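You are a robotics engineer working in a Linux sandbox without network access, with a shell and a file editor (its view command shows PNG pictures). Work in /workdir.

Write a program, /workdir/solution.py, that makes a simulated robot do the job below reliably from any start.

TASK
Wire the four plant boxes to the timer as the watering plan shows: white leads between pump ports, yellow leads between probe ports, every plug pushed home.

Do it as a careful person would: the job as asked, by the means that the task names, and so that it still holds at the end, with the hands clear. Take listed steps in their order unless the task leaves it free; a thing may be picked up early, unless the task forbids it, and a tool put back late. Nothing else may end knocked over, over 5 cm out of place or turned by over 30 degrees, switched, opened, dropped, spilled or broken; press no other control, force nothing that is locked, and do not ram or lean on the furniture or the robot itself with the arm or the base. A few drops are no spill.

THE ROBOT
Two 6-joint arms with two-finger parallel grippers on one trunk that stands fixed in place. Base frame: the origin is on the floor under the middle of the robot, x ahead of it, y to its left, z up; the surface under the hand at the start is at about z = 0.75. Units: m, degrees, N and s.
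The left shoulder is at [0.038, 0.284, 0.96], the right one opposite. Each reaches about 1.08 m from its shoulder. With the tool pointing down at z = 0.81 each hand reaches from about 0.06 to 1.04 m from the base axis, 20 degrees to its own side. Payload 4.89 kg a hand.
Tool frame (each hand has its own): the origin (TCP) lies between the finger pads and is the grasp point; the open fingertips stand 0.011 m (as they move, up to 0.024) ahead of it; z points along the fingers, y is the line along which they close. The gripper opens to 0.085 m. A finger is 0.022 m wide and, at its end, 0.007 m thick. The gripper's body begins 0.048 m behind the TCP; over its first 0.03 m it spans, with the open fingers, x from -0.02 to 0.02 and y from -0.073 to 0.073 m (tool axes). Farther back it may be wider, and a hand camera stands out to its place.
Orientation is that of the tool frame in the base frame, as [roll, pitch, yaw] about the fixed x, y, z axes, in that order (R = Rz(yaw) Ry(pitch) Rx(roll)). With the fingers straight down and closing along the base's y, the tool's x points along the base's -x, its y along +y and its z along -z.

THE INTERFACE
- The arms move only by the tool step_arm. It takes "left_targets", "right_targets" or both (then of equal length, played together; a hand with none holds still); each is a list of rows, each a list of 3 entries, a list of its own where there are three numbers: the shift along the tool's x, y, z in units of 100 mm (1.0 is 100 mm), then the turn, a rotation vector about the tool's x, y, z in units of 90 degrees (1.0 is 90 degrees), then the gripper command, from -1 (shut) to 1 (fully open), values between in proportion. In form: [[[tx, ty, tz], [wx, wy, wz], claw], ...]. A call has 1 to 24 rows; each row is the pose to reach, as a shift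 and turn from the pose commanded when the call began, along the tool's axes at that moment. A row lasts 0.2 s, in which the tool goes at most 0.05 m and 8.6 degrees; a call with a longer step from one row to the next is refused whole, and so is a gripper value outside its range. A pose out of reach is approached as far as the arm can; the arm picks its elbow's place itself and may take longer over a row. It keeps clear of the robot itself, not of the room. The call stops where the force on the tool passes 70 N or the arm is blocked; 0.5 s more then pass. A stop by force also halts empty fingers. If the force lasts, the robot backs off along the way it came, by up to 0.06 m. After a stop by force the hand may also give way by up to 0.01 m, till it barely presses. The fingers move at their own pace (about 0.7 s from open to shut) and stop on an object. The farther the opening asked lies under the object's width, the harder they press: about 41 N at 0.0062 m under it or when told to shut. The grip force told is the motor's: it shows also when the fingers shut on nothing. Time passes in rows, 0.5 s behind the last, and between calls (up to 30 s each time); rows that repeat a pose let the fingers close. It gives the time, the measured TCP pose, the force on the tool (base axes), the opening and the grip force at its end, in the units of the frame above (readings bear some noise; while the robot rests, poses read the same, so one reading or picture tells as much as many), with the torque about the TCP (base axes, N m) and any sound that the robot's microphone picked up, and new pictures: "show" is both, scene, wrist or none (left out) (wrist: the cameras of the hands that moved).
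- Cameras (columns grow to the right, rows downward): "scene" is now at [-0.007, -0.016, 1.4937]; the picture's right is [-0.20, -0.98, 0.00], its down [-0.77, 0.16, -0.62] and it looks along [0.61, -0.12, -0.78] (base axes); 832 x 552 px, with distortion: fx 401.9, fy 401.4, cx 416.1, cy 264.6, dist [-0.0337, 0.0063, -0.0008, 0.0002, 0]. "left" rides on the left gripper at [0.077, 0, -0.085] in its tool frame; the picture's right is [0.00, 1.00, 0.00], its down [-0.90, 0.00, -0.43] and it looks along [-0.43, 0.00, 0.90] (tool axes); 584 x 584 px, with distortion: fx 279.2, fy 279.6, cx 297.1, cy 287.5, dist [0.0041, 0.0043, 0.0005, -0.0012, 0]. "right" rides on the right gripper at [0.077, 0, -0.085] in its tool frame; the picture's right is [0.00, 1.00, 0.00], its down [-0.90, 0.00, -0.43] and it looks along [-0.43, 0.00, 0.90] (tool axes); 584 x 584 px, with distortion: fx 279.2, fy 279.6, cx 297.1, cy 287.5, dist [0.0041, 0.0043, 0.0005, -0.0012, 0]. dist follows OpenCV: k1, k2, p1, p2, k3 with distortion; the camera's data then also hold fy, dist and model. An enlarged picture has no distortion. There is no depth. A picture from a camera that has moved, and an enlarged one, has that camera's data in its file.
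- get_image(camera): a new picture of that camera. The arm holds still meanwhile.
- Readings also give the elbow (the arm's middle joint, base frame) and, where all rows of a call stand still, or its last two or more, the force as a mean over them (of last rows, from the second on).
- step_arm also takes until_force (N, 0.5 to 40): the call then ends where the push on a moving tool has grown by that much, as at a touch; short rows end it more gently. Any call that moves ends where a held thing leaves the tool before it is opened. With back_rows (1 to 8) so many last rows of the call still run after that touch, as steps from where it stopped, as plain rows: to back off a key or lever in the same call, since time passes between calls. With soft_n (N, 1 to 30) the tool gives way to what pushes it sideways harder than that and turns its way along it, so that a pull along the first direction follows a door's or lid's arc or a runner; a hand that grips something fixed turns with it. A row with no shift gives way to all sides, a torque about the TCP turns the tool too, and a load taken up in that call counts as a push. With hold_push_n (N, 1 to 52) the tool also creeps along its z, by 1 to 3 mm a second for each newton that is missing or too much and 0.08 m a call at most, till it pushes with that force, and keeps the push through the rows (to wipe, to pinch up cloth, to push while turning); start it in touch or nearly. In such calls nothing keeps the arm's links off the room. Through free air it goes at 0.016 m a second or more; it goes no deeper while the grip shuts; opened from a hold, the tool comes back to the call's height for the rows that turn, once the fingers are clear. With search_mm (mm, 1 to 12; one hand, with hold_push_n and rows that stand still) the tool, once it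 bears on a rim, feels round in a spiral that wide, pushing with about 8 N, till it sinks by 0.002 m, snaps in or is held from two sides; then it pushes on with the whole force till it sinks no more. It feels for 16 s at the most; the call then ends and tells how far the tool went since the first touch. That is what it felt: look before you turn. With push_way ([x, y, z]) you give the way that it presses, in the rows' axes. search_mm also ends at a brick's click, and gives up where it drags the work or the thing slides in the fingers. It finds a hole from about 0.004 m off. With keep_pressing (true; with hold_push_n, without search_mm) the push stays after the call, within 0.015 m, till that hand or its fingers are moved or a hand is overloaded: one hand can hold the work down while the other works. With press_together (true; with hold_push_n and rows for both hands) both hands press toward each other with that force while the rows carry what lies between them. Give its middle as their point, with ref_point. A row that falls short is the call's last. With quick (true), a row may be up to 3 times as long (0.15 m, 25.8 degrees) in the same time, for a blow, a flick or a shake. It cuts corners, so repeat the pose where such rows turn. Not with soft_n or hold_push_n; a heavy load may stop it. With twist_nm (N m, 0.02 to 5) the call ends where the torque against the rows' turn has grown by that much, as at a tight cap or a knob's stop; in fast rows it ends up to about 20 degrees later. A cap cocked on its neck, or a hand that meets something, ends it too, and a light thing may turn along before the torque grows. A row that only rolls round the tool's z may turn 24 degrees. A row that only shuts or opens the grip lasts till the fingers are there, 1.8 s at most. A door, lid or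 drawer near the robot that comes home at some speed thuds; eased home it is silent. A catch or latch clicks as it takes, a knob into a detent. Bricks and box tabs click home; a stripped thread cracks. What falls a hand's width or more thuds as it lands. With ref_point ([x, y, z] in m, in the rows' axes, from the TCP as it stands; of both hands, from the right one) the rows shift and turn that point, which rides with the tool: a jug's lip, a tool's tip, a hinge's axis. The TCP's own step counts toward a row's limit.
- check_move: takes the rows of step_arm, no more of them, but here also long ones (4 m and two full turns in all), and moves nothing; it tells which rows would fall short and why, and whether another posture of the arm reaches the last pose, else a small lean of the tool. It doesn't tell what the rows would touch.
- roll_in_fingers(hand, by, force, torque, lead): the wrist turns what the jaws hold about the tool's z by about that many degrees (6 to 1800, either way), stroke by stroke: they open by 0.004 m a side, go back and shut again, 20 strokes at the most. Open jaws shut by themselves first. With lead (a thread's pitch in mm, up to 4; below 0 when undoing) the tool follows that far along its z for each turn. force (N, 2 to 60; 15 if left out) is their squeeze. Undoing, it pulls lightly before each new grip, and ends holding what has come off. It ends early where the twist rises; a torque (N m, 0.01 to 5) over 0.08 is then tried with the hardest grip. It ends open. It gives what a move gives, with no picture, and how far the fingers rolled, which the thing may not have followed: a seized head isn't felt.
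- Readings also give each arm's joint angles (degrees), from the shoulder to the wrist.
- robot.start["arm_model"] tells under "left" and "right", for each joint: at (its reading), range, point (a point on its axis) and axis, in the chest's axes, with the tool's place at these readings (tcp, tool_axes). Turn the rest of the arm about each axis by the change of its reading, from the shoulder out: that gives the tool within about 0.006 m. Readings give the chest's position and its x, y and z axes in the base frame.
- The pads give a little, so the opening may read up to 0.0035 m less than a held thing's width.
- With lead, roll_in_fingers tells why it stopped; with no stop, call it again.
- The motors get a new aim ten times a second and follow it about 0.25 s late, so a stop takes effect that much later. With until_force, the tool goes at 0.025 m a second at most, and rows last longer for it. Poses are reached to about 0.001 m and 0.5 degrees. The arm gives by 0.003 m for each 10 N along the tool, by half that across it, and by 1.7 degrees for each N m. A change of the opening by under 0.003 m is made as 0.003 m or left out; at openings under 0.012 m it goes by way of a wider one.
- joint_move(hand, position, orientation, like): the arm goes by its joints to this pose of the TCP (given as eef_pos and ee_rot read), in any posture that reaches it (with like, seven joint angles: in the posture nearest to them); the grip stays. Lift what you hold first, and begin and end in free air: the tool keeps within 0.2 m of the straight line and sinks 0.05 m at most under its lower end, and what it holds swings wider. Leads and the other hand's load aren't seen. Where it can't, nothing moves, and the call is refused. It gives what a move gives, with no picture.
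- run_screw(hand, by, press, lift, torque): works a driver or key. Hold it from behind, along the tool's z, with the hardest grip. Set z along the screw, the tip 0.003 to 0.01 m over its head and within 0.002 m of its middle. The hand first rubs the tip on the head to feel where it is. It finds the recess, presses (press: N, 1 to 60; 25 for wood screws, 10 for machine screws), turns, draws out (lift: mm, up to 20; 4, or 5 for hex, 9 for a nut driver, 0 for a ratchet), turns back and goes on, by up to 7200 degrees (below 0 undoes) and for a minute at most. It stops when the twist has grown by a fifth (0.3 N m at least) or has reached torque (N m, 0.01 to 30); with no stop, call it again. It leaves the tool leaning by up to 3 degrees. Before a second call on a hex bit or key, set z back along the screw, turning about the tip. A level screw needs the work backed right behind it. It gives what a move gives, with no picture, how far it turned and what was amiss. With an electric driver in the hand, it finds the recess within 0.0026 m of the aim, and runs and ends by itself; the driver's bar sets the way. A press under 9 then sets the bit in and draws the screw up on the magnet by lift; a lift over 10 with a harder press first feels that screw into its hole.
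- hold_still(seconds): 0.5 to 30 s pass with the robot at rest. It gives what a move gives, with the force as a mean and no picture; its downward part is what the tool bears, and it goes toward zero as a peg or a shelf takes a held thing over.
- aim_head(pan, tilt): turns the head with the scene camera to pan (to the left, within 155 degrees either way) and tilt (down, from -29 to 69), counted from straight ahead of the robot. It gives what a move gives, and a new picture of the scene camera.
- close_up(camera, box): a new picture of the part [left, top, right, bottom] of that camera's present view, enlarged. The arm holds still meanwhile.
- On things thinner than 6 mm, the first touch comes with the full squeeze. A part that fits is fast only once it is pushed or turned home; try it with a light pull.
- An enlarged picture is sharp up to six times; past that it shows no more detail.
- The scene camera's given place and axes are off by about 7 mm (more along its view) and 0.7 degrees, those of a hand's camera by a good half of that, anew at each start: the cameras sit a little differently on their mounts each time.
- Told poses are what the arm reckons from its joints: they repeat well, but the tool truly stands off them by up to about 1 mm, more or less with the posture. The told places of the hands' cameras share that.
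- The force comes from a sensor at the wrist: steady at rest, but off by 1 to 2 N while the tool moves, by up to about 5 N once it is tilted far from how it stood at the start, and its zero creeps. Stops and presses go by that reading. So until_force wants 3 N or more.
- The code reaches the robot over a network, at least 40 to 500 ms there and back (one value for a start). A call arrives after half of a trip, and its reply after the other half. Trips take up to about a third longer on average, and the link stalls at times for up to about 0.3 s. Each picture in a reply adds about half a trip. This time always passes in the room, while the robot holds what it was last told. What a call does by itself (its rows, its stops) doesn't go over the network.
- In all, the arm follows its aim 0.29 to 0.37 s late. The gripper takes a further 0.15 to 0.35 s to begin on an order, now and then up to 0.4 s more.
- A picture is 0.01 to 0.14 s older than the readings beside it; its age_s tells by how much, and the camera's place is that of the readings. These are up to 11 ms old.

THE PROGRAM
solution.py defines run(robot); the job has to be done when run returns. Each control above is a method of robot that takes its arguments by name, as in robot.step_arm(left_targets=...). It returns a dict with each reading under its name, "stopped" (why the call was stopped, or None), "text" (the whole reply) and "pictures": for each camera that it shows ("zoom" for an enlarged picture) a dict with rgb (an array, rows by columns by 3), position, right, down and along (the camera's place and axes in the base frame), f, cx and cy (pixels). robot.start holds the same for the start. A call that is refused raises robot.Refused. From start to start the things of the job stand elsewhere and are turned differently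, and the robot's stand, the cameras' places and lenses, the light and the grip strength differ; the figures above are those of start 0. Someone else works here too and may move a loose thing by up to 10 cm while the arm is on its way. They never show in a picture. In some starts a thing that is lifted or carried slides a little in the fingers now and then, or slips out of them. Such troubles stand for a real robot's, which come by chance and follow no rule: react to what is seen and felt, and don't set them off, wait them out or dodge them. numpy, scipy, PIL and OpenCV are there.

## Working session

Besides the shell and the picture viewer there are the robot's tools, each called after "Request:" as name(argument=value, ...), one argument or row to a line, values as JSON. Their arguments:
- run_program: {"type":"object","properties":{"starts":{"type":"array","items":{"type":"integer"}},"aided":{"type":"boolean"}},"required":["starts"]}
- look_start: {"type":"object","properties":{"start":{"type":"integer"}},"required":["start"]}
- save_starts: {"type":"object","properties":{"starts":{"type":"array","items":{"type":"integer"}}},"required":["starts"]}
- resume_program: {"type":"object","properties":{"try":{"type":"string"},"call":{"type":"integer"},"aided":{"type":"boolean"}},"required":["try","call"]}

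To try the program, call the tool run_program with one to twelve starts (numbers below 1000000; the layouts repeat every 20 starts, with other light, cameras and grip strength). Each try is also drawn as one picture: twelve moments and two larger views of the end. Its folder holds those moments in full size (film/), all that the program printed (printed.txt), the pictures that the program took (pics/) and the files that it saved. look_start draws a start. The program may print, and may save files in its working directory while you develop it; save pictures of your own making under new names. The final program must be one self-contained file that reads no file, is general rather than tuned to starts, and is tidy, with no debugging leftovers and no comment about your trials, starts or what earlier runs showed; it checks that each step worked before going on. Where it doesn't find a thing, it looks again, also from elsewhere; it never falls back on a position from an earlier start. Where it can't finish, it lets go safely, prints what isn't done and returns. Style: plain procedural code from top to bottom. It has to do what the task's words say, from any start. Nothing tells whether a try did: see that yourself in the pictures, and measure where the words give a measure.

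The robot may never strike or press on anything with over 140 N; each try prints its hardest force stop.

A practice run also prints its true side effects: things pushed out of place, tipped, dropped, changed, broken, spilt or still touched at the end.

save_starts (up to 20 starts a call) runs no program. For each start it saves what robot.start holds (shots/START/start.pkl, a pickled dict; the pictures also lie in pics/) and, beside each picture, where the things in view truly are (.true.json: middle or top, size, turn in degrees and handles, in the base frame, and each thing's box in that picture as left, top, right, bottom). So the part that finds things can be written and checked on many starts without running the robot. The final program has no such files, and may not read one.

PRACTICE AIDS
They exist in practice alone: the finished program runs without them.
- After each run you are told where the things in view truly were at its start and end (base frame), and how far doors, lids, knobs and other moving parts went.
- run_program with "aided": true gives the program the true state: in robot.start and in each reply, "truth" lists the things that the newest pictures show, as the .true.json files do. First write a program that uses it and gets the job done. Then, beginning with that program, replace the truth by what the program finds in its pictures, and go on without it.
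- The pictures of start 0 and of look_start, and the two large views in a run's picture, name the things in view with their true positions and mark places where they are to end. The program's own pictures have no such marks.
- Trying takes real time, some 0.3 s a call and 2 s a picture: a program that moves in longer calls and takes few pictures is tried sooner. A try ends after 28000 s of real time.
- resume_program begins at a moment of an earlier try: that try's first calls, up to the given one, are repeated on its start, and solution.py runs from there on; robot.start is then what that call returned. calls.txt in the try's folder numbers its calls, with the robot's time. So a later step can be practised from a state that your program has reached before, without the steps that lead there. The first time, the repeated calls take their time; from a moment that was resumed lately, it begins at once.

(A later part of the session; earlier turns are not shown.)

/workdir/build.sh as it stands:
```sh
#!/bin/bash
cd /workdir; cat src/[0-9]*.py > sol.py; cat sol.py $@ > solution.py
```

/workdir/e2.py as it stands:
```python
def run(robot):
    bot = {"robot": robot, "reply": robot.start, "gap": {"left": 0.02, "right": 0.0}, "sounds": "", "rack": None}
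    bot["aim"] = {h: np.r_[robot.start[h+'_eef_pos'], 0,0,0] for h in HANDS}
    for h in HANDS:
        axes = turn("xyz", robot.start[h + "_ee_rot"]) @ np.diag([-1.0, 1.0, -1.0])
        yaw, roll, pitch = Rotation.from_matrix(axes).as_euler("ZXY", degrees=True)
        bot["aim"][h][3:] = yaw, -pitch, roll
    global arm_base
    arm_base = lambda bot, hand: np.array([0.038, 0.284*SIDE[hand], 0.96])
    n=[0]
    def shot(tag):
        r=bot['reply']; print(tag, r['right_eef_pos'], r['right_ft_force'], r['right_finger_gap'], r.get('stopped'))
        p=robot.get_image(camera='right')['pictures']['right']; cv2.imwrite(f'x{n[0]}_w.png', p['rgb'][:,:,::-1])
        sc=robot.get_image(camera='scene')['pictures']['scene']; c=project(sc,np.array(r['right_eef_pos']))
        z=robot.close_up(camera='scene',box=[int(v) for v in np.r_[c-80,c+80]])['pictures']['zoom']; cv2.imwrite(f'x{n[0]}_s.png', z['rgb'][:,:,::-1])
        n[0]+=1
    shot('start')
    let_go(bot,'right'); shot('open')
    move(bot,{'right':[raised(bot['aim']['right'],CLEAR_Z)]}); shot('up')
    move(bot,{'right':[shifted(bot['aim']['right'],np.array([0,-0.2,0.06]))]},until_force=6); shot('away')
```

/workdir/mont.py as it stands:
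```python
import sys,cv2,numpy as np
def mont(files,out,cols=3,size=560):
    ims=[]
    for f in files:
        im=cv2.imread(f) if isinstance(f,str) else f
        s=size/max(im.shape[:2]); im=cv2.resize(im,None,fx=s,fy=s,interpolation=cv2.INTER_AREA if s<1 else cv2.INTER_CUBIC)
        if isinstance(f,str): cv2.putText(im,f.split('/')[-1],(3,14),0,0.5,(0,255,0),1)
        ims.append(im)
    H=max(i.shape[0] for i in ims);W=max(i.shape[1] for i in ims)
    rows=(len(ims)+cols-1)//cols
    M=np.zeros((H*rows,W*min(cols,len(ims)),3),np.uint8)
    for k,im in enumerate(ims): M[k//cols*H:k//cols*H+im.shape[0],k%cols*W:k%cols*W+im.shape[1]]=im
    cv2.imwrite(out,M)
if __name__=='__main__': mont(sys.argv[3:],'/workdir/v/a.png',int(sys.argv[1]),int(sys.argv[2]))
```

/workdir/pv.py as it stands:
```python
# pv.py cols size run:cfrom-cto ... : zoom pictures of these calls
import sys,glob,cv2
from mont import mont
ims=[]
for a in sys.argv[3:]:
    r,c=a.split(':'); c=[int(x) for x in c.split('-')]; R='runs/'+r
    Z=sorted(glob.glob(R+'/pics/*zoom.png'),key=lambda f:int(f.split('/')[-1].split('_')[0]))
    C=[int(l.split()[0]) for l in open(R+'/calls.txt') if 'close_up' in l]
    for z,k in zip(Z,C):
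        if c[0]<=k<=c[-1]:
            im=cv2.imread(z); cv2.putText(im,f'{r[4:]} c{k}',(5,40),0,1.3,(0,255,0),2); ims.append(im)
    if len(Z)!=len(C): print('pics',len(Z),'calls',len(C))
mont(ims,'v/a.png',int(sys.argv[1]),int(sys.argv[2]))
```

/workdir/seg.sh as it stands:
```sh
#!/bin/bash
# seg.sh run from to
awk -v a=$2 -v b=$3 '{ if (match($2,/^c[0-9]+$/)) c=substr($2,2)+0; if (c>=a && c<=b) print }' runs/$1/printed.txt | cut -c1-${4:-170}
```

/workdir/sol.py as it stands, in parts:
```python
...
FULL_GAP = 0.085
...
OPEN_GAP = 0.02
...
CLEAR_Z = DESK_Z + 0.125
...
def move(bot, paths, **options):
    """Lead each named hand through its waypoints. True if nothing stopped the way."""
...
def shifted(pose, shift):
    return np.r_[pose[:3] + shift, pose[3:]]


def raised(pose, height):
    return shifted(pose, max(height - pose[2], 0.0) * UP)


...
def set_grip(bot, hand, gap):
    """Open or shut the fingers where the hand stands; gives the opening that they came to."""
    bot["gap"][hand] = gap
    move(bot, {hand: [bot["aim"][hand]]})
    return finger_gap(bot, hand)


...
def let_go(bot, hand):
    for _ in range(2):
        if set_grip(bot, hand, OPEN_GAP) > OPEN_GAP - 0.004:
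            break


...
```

Request:
resume_program(
  try="010_start34",
  call=107,
)

```text
start 34: the program ran to its end; ended at 198 s after 15 calls; force stops 0; side effects: wt pump lead is still touched; picture: runs/011_start34/film.png
truly, at the start (base frame, m): white pump lead middle [0.498, 0.201, 0.758]; white pump plug middle [0.479, 0.084, 0.761], turned -180.0 degrees; white pump plug middle [0.517, 0.085, 0.761], turned -180.0 degrees; white pump lead middle [0.549, 0.166, 0.758]; white pump plug middle [0.53, 0.282, 0.761], turned 0.0 degrees; white pump plug middle [0.568, 0.282, 0.761], turned 0.0 degrees; white pump lead middle [0.602, 0.201, 0.758]; white pump plug middle [0.583, 0.085, 0.761], turned -180.0 degrees; white pump plug middle [0.621, 0.085, 0.761], turned -180.0 degrees; white pump lead middle [0.653, 0.166, 0.758]; white pump plug middle [0.634, 0.282, 0.761], turned 0.0 degrees; white pump plug middle [0.672, 0.282, 0.761], turned 0.0 degrees; yellow probe lead middle [0.487, -0.397, 0.758]; yellow probe plug middle [0.461, -0.28, 0.761], turned 3.0 degrees; yellow probe plug middle [0.499, -0.278, 0.761], turned 3.0 degrees; yellow probe lead middle [0.536, -0.359, 0.758]
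truly, at the end (base frame, m): white pump lead middle [0.498, 0.199, 0.758]; white pump plug middle [0.479, 0.084, 0.761], turned -180.0 degrees; white pump plug middle [0.517, 0.082, 0.761], turned 179.0 degrees; white pump lead middle [0.549, 0.166, 0.758]; white pump plug middle [0.53, 0.282, 0.761], turned 0.0 degrees; white pump plug middle [0.568, 0.282, 0.761], turned 0.0 degrees; white pump lead middle [0.568, -0.081, 0.836]; white pump plug middle [0.571, -0.1, 0.797], turned 58.0 degrees; white pump plug middle [0.706, 0.013, 0.787], turned -86.0 degrees; white pump lead middle [0.655, 0.166, 0.758]; white pump plug middle [0.634, 0.282, 0.761], turned 0.0 degrees; white pump plug middle [0.672, 0.283, 0.761], turned 0.0 degrees; yellow probe lead middle [0.487, -0.396, 0.758]; yellow probe plug middle [0.461, -0.28, 0.761], turned 3.0 degrees; yellow probe plug middle [0.499, -0.275, 0.761], turned 4.0 degrees; yellow probe lead middle [0.536, -0.359, 0.758]
start [0.4933, -0.0939, 0.7851] [0.2, 0.0, 0.2] 0.0028 None
open [0.4933, -0.0939, 0.7852] [0.1, 0.2, 0.2] 0.0196 None
up [0.4922, -0.0936, 0.8741] [0.6, 0.2, -0.5] 0.0196 None
away [0.4939, -0.1237, 0.8829] [2.3, 2.4, -1.6] 0.02 stopped in row 1 (right hand): the force on the tool changed by as much as was asked; the commanded pose now lies on the row's line, as far along as the tool got
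```

Request:
resume_program(
  try="010_start31",
  call=109,
)

```text
start 31: the program ran to its end; ended at 217 s after 15 calls; force stops 0; side effects: none; picture: runs/012_start31/film.png
truly, at the start (base frame, m): white pump lead middle [0.542, 0.354, 0.758]; white pump plug middle [0.517, 0.239, 0.761], turned 177.0 degrees; white pump plug middle [0.555, 0.237, 0.761], turned 177.0 degrees; white pump lead middle [0.592, 0.316, 0.758]; white pump plug middle [0.578, 0.433, 0.761], turned -3.0 degrees; white pump plug middle [0.616, 0.432, 0.761], turned -3.0 degrees; white pump lead middle [0.646, 0.349, 0.758]; white pump plug middle [0.621, 0.234, 0.761], turned 177.0 degrees; white pump plug middle [0.659, 0.232, 0.761], turned 177.0 degrees; white pump lead middle [0.696, 0.312, 0.758]; white pump plug middle [0.682, 0.429, 0.761], turned -3.0 degrees; white pump plug middle [0.72, 0.427, 0.761], turned -3.0 degrees; yellow probe lead middle [0.544, -0.237, 0.758]; yellow probe plug middle [0.525, -0.119, 0.761], turned 0.0 degrees; yellow probe plug middle [0.563, -0.119, 0.761], turned 0.0 degrees; yellow probe lead middle [0.596, -0.202, 0.758]
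truly, at the end (base frame, m): white pump lead middle [0.464, 0.358, 0.758]; white pump plug middle [0.44, 0.243, 0.761], turned 177.0 degrees; white pump plug middle [0.469, 0.241, 0.761], turned 172.0 degrees; white pump lead middle [0.518, 0.315, 0.758]; white pump plug middle [0.526, 0.432, 0.761], turned -14.0 degrees; white pump plug middle [0.564, 0.424, 0.761], turned -14.0 degrees; white pump lead middle [0.611, 0.023, 0.774]; white pump plug middle [0.646, 0.088, 0.758], turned -17.0 degrees; white pump plug middle [0.677, 0.131, 0.786], turned -74.0 degrees; white pump lead middle [0.61, 0.297, 0.758]; white pump plug middle [0.622, 0.414, 0.761], turned -14.0 degrees; white pump plug middle [0.641, 0.408, 0.761], turned -5.0 degrees; yellow probe lead middle [0.542, -0.239, 0.758]; yellow probe plug middle [0.521, -0.122, 0.761], turned 0.0 degrees; yellow probe plug middle [0.559, -0.12, 0.761], turned 1.0 degrees; yellow probe lead middle [0.592, -0.205, 0.758]
start [0.6281, 0.041, 0.79] [0.1, 4.7, 1.3] 0.0028 stopped in row 1 (right hand): the force on the tool changed by as much as was asked; the commanded pose now lies on the row's line, as far along as the tool got
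open [0.6286, 0.0411, 0.7906] [-0.4, 0.0, 0.1] 0.0201 None
up [0.6283, 0.0391, 0.8735] [-0.7, -0.1, -0.1] 0.0201 None
away [0.6288, -0.1608, 0.933] [-0.2, 0.1, 0.4] 0.0201 None
```

```bash
cd /workdir && python3 mont.py 4 400 runs/011_start34/x?_w.png runs/011_start34/x?_s.png runs/012_start31/x?_w.png runs/012_start31/x?_s.png
```

```text
(no output)
```

View /workdir/v/a.png

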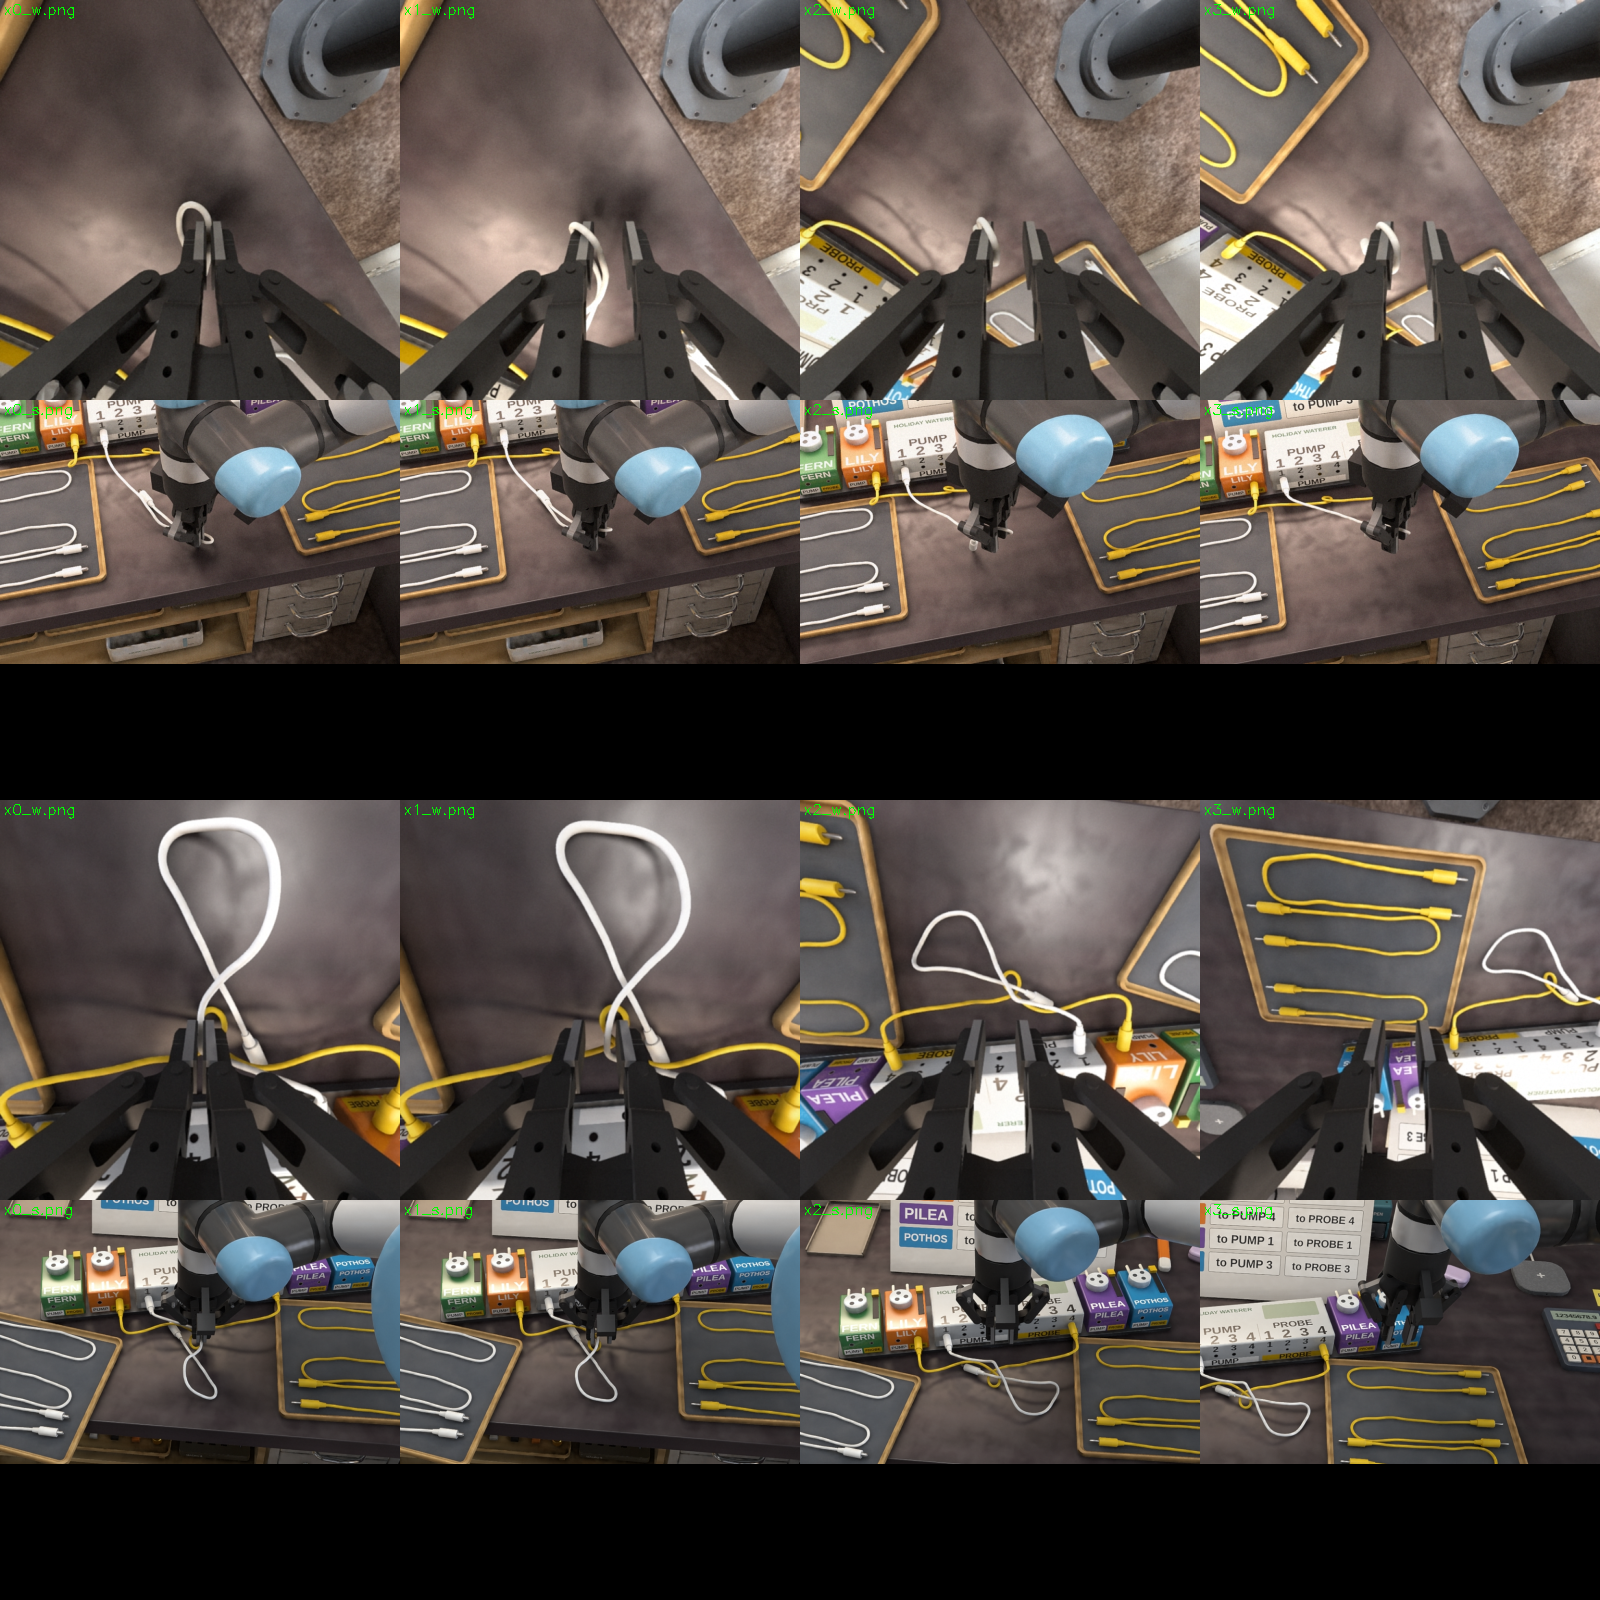

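```bash
cd /workdir && cat > second.py <<'EOF'
import sys,re,collections
D=collections.defaultdict(list)
for R in sys.argv[1:]:
    L=open(R+'/printed.txt').read().split('\n'); seen=set()
    for l in L:
        if l.startswith('     leads'):
            for port,pl in eval(l[11:].replace('np.float64','')):
                if port is not None and port not in seen:
                    seen.add(port); D[port].append(R.split('start')[-1]+':%d,%d,%d'%pl[0])
for p,v in D.items(): print(p,' '.join(v))
EOF
python3 second.py runs/010_*; python3 pv.py 4 400 010_start22:36-38 010_start22:70-72 010_start22:109-111 010_start22:161-163 010_start22:203-205 010_start22:236-238 010_start22:268-270 010_start22:306-308
```

```text
-0.105 21:-78,-162,-72 22:-113,-190,-90 23:-82,-165,-79 25:-92,-167,-82 26:-92,-176,-76 27:-89,-177,-76 28:-87,-173,-74 29:-86,-164,-79 30:-90,-173,-77 31:-87,-167,-81 33:-91,-164,-85 34:-73,-161,-69
0.105 21:-71,152,67 22:-80,161,70 23:-67,160,62 25:-108,172,95 26:-61,160,60 27:-57,158,65 28:-78,166,70 29:-73,161,68 30:-68,162,66 31:-55,156,59 33:-78,156,84 34:-59,153,58
-0.045 21:-237,-154,148 22:-243,-163,155 23:-235,-153,147 25:-243,-159,155 26:-237,-155,146 27:-232,-148,136 28:-236,-160,155 29:-239,-155,148 30:-242,-157,151 31:-195,-67,152 33:-243,-160,155
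0.045 21:-236,146,-140 22:-235,148,-145 23:-240,152,-148 25:-254,162,-171 26:-242,150,-154 27:-247,157,-154 28:-245,163,-151 29:-241,152,-149 30:-240,152,-151 33:-252,153,-159
0.184 21:-87,376,77 22:-105,349,88 23:-114,344,86 25:-111,344,84 26:-113,342,87 27:-85,355,87 28:-86,379,80 29:-115,344,86 30:-111,344,85 33:-116,341,85
-0.184 21:-93,-385,-81 22:-91,-383,-80 23:-92,-379,-78 25:-87,-376,-80 26:-108,-346,-86 27:-94,-378,-79 28:-219,-358,-95 29:-92,-372,-82 30:-98,-361,-89 33:-109,-340,-81
0.259 21:-189,357,83 22:-189,349,83 23:-191,354,84 25:-189,363,81 26:-194,353,83 27:-186,355,82 28:-188,360,80 29:-193,353,85 30:-190,356,84 33:-195,357,83
-0.259 21:-193,-358,-84 22:-193,-365,-85 23:-189,-349,-88 25:-190,-362,-84 26:-192,-358,-85 27:-191,-356,-85 28:-185,-362,-82 29:-198,-365,-106 30:-197,-360,-85 33:-184,-362,-82
```

View /workdir/v/a.png

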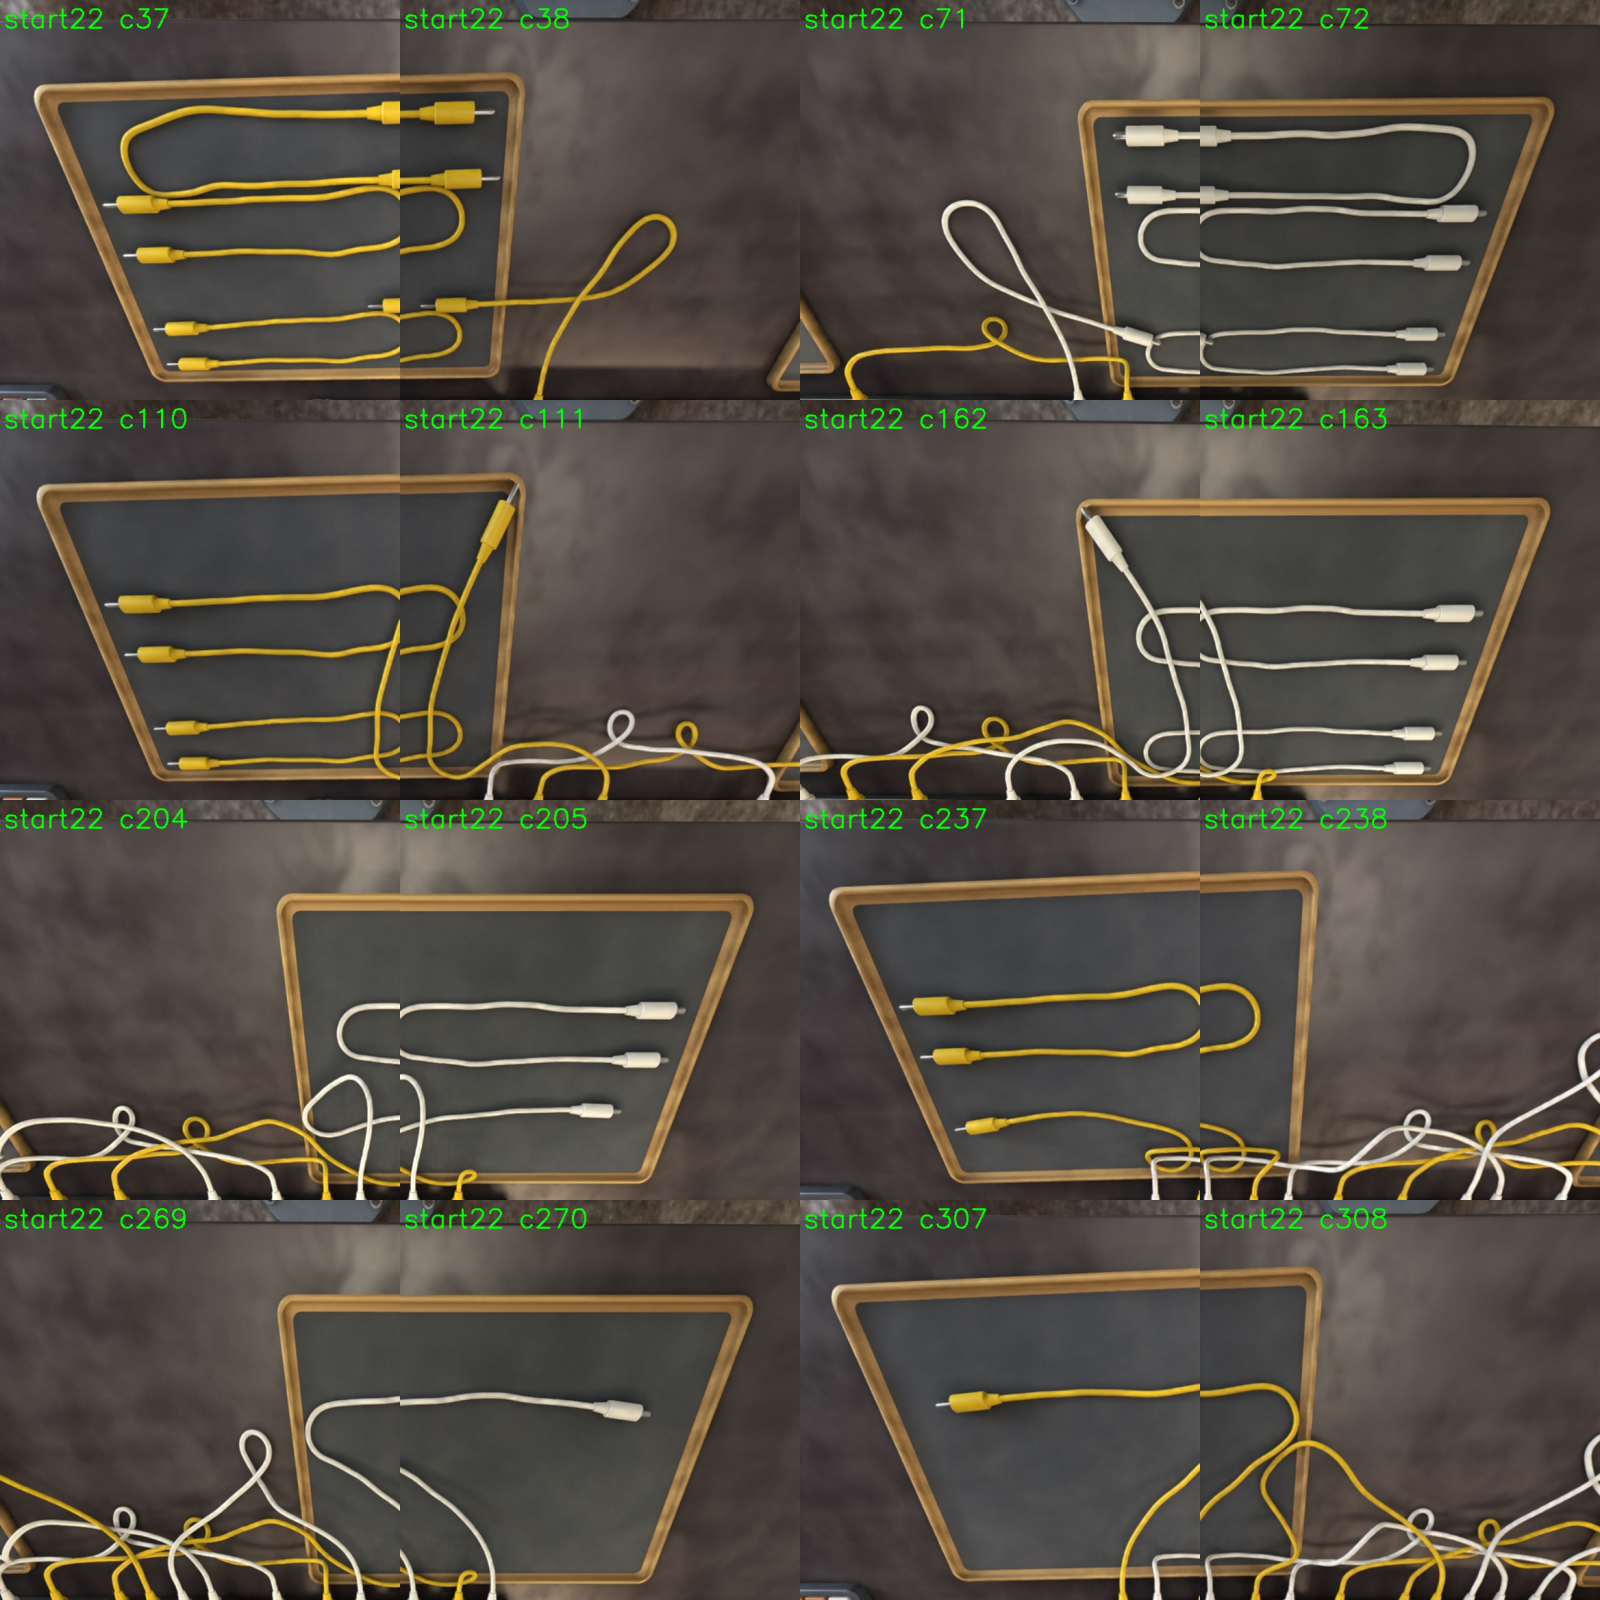

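```bash
cd /workdir && grep -H "slip_in_fingers" runs/010_*/printed.txt | awk '{v=$NF; if (v<0) v=-v; if (v>0.0031) print}' | sed 's/runs.//; s/.printed.txt:[0-9]* c/:/' | awk '{print $1,$NF}' | tr '\n' ' '; A=$(grep -H "slip_in_fingers" runs/010_*/printed.txt | awk '{v=$NF; if (v<0) v=-v; if (v>0.0031) print}' | sed 's/runs.//; s/.printed.txt:[0-9]* c/:/' | awk '{print $1}' | tr '\n' ' '); python3 pv.py 6 270 010_start22:31 010_start22:48 $A 010_start30:338-343; ./seg.sh 010_start30 340 380
```

```text
010_start22:124 -0.0045 010_start23:118 -0.0035 010_start23:236 -0.0070 010_start23:252 0.0090 010_start25:119 -0.0040 010_start26:169 -0.0035 010_start26:221 -0.0050 010_start28:160 -0.0040 010_start29:148 -0.0045 010_start29:326 0.0060 010_start29:343 0.0060 010_start30:118 -0.0050 010_start33:124 -0.0045 010_start33:182 -0.0035 556 c343  inspect_ports  -> {0.259:-0.0015,0.184:0.0005,0.22699999999999998:-0.0010,0.15200000000000002:-0.0005,0.105:0.0095,0.075:0.0010,0.045:0.0095,0.015:0.0015,-0.015
      mv 561.7 left {'until_force': 5} [0.6439 0.1160 0.8042 0.3003 -0.2000 -0.1000] [0.8, 0.3, -0.1] 0.0204 0.1   
      mv 567.9 right {'until_force': 4} [0.6878 -0.0441 0.8354 30.0 20.1 -0.1878] [-1.3, -0.6, -0.1] 0.0204 0.0   touch
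      mv 569.3 right {'hold_push_n': 30} [0.6882 -0.0439 0.8354 30.2 20.5 -0.0937] [-6.7, -4.2, 29.3] 0.0204 1.3   
569 c349  hold_rack right -> True
      mv 571.0 left {'hold_push_n': 27} [0.6444 0.1147 0.8046 0.0972 -1.6 0.1000] [-27.1, 0.6, 6.2] 0.0116 43.8   
571 c350  press left -> 0.0100
      mv 572.6 left {'hold_push_n': 32} [0.6446 0.1147 0.8046 0.0967 -1.9 0.0999] [-31.7, 0.6, 7.4] 0.0116 44.1   
573 c351  press left -> 0.0099
      mv 574.2 left {'hold_push_n': 37} [0.6472 0.1148 0.8043 0.0963 -2.1 0.0999] [-33.6, 0.7, 5.2] 0.0116 44.5   
574 c352  press left -> 0.0073
      mv 575.9 left {'hold_push_n': 42} [0.6528 0.1147 0.8035 0.0962 -2.2 0.0999] [-36.0, 0.7, 6.6] 0.0116 43.2   
576 c353  press left -> 0.0018
      mv 577.5 left {'hold_push_n': 47} [0.6599 0.1150 0.8025 -0.1040 -2.3 0.0999] [-37.4, 1.3, 4.4] 0.0116 44.1   
578 c354  press left -> -0.0053
      mv 579.1 left {'hold_push_n': 2} [0.6593 0.1149 0.8022 0.2000 -0.7000 -0.0000] [-2.3, -0.6, -0.6] 0.0116 43.7   
579 c355  press left -> -0.0052
582 c357  press_again (pump, 0.1050, 0.0095) -> True
      mv 586.6 left {'until_force': 5} [0.6443 0.0560 0.8035 0.3000 -0.0000 -0.1000] [0.5, 0.3, 0.1] 0.0204 0.1   
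      mv 592.3 right {'until_force': 4} [0.6884 -0.1003 0.8356 29.9 20.1 -0.1878] [-0.9, -0.5, 0.9] 0.0204 0.2   touch
      mv 593.8 right {'hold_push_n': 30} [0.6886 -0.1002 0.8356 30.1 20.6 -0.0936] [-6.1, -2.9, 30.1] 0.0204 2.0   
594 c363  hold_rack right -> True
      mv 595.4 left {'hold_push_n': 27} [0.6451 0.0551 0.8041 -0.0976 -1.4 -0.1000] [-28.9, 1.4, 7.9] 0.0116 44.0   
595 c364  press left -> 0.0095
      mv 597.0 left {'hold_push_n': 32} [0.6453 0.0550 0.8041 -0.0972 -1.6 -0.1000] [-31.8, 1.5, 8.1] 0.0116 43.9   
597 c365  press left -> 0.0093
      mv 598.6 left {'hold_push_n': 37} [0.6480 0.0549 0.8035 -0.1000 -1.8 0.0000] [-33.8, 1.8, 5.3] 0.0116 44.0   
599 c366  press left -> 0.0067
      mv 600.3 left {'hold_push_n': 42} [0.6537 0.0549 0.8028 -0.1000 -2.0 0.0000] [-35.8, 1.3, 4.1] 0.0116 43.7   
600 c367  press left -> 0.0010
      mv 601.9 left {'hold_push_n': 47} [0.6612 0.0552 0.8019 -0.2030 -1.7 0.1000] [-39.1, 1.4, 4.6] 0.0116 43.8   
602 c368  press left -> -0.0065
      mv 603.5 left {'hold_push_n': 2} [0.6607 0.0552 0.8016 0.0014 -0.4000 -0.2000] [-2.7, -0.9, -0.7] 0.0116 43.5   
604 c369  press left -> -0.0065
606 c371  press_again (pump, 0.0450, 0.0095) -> True
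All eight leads are plugged in as the plan shows.
rack now {origin:[0.6845 -0.0021 0.7860],yaw:2.0000,boxes:(FERN, LILY, PILEA, POTHOS)}
real 1377.2137172222137
                                                                                                                                                                          
```

View /workdir/v/a.png

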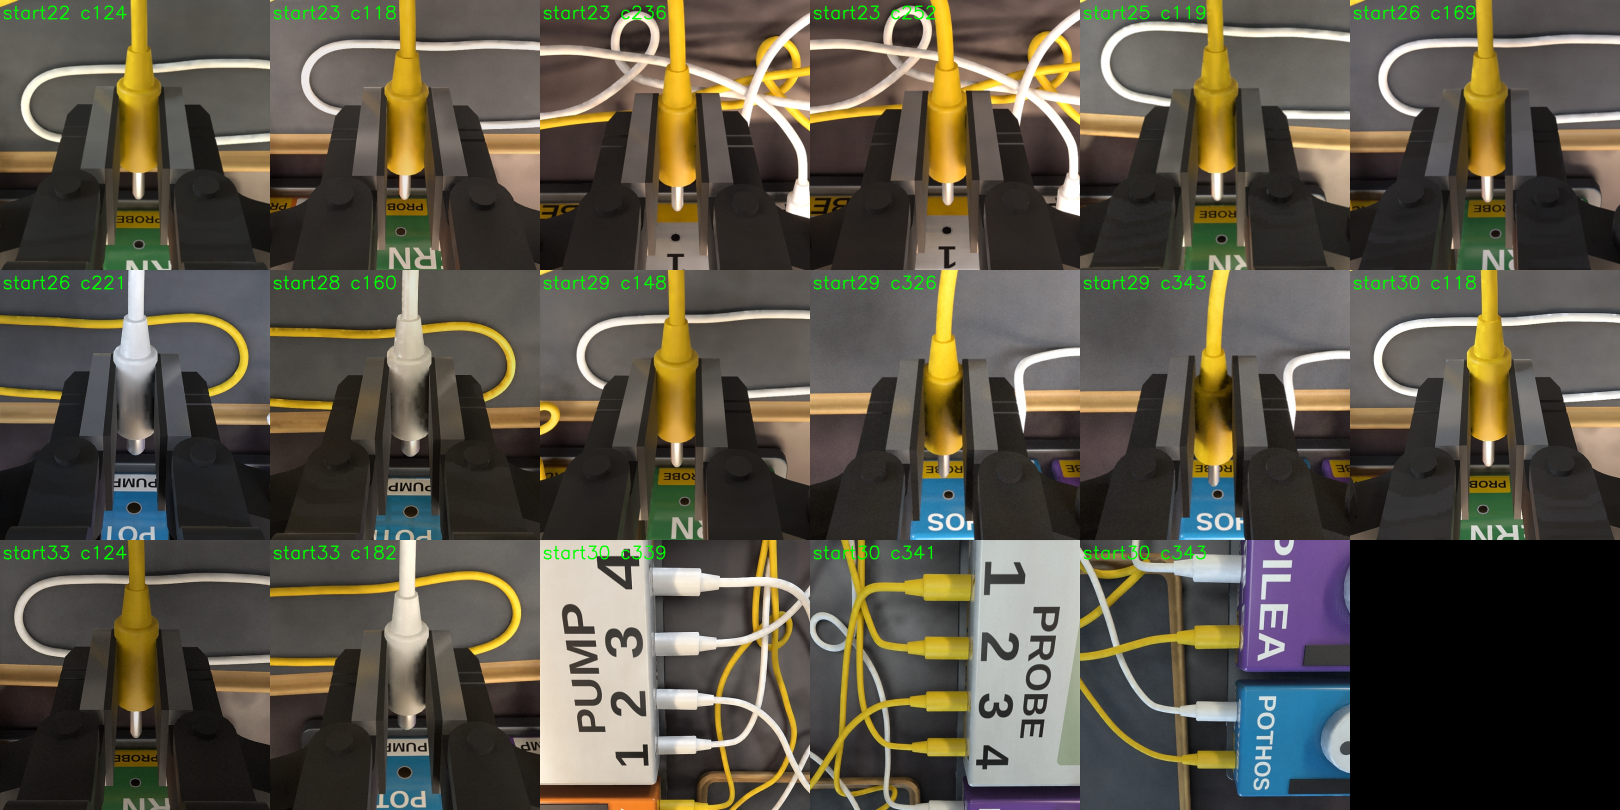

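```bash
cd /workdir && cat ed.py && python3 - <<'EOF'
s=open('e2.py').read()
i=s.index("    shot('start')")
s=s[:i]+'''    let_go(bot,'right')
    move(bot,{'right':[raised(bot['aim']['right'],CLEAR_Z)]},until_force=6); shot('up')
    here=bot['aim']['right'].copy()
    set_grip(bot,'right',FULL_GAP); shot('wide')
    for roll in (45,-45):
        move(bot,{'right':[here+[0,0,0.02,0,0,roll]]*2}); shot('roll')
        move(bot,{'right':[here]}); shot('back')
    set_grip(bot,'right',OPEN_GAP)
    move(bot,{'right':[shifted(bot['aim']['right'],np.array([0,-0.2,0.06]))]},until_force=6); shot('away')
'''
open('e3.py','w').write(s)
EOF
./build.sh e3.py; ls shots
```

```text
def sub(f,old,new,cnt=1):
    s=open(f).read(); assert old in s,(f,old); open(f,'w').write(s.replace(old,new))
def between(f,a,b,new):
    s=open(f).read(); i=s.index(a); j=s.index(b,i) if b else len(s); open(f,'w').write(s[:i]+new+s[j:])
L,M,S,H,J='src/40_leads.py','src/60_motion.py','src/70_survey.py','src/80_handle.py','src/90_job.py'
0
1
10
11
12
13
14
15
16
17
18
19
2
3
4
5
6
7
8
9
```

Request:
resume_program(
  try="010_start34",
  call=107,
)

```text
start 34: the program ran to its end; ended at 225 s after 30 calls; force stops 0; side effects: none; picture: runs/013_start34/film.png
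truly, at the start (base frame, m): white pump lead middle [0.498, 0.201, 0.758]; white pump plug middle [0.479, 0.084, 0.761], turned -180.0 degrees; white pump plug middle [0.517, 0.085, 0.761], turned -180.0 degrees; white pump lead middle [0.549, 0.166, 0.758]; white pump plug middle [0.53, 0.282, 0.761], turned 0.0 degrees; white pump plug middle [0.568, 0.282, 0.761], turned 0.0 degrees; white pump lead middle [0.602, 0.201, 0.758]; white pump plug middle [0.583, 0.085, 0.761], turned -180.0 degrees; white pump plug middle [0.621, 0.085, 0.761], turned -180.0 degrees; white pump lead middle [0.653, 0.166, 0.758]; white pump plug middle [0.634, 0.282, 0.761], turned 0.0 degrees; white pump plug middle [0.672, 0.282, 0.761], turned 0.0 degrees; yellow probe lead middle [0.487, -0.397, 0.758]; yellow probe plug middle [0.461, -0.28, 0.761], turned 3.0 degrees; yellow probe plug middle [0.499, -0.278, 0.761], turned 3.0 degrees; yellow probe lead middle [0.536, -0.359, 0.758]
truly, at the end (base frame, m): white pump lead middle [0.498, 0.199, 0.758]; white pump plug middle [0.479, 0.084, 0.761], turned -180.0 degrees; white pump plug middle [0.517, 0.082, 0.761], turned 179.0 degrees; white pump lead middle [0.549, 0.166, 0.758]; white pump plug middle [0.53, 0.282, 0.761], turned 0.0 degrees; white pump plug middle [0.568, 0.282, 0.761], turned 0.0 degrees; white pump lead middle [0.539, -0.019, 0.77]; white pump plug middle [0.574, -0.075, 0.758], turned -106.0 degrees; white pump plug middle [0.706, 0.014, 0.787], turned -87.0 degrees; white pump lead middle [0.655, 0.166, 0.758]; white pump plug middle [0.634, 0.282, 0.761], turned 0.0 degrees; white pump plug middle [0.672, 0.283, 0.761], turned 0.0 degrees; yellow probe lead middle [0.487, -0.396, 0.758]; yellow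 probe plug middle [0.461, -0.28, 0.761], turned 3.0 degrees; yellow probe plug middle [0.499, -0.275, 0.761], turned 4.0 degrees; yellow probe lead middle [0.536, -0.359, 0.758]
up [0.4931, -0.0941, 0.8746] [0.3, 0.7, -0.5] 0.0196 None
wide [0.4932, -0.094, 0.8743] [0.3, 0.5, -0.8] 0.0851 None
roll [0.4933, -0.0937, 0.8951] [-1.0, 0.8, 1.3] 0.0851 None
back [0.493, -0.0941, 0.8748] [0.5, 0.7, -0.3] 0.0851 None
roll [0.4946, -0.0927, 0.8934] [7.1, 6.6, -7.3] 0.0839 None
back [0.492, -0.0954, 0.8763] [0.4, 0.3, -0.1] 0.0851 None
away [0.4916, -0.2946, 0.9367] [0.2, 0.6, -0.4] 0.0205 None
```

```bash
cd /workdir && python3 mont.py 7 260 runs/013_start34/x?_w.png runs/013_start34/x?_s.png
```

```text
(no output)
```

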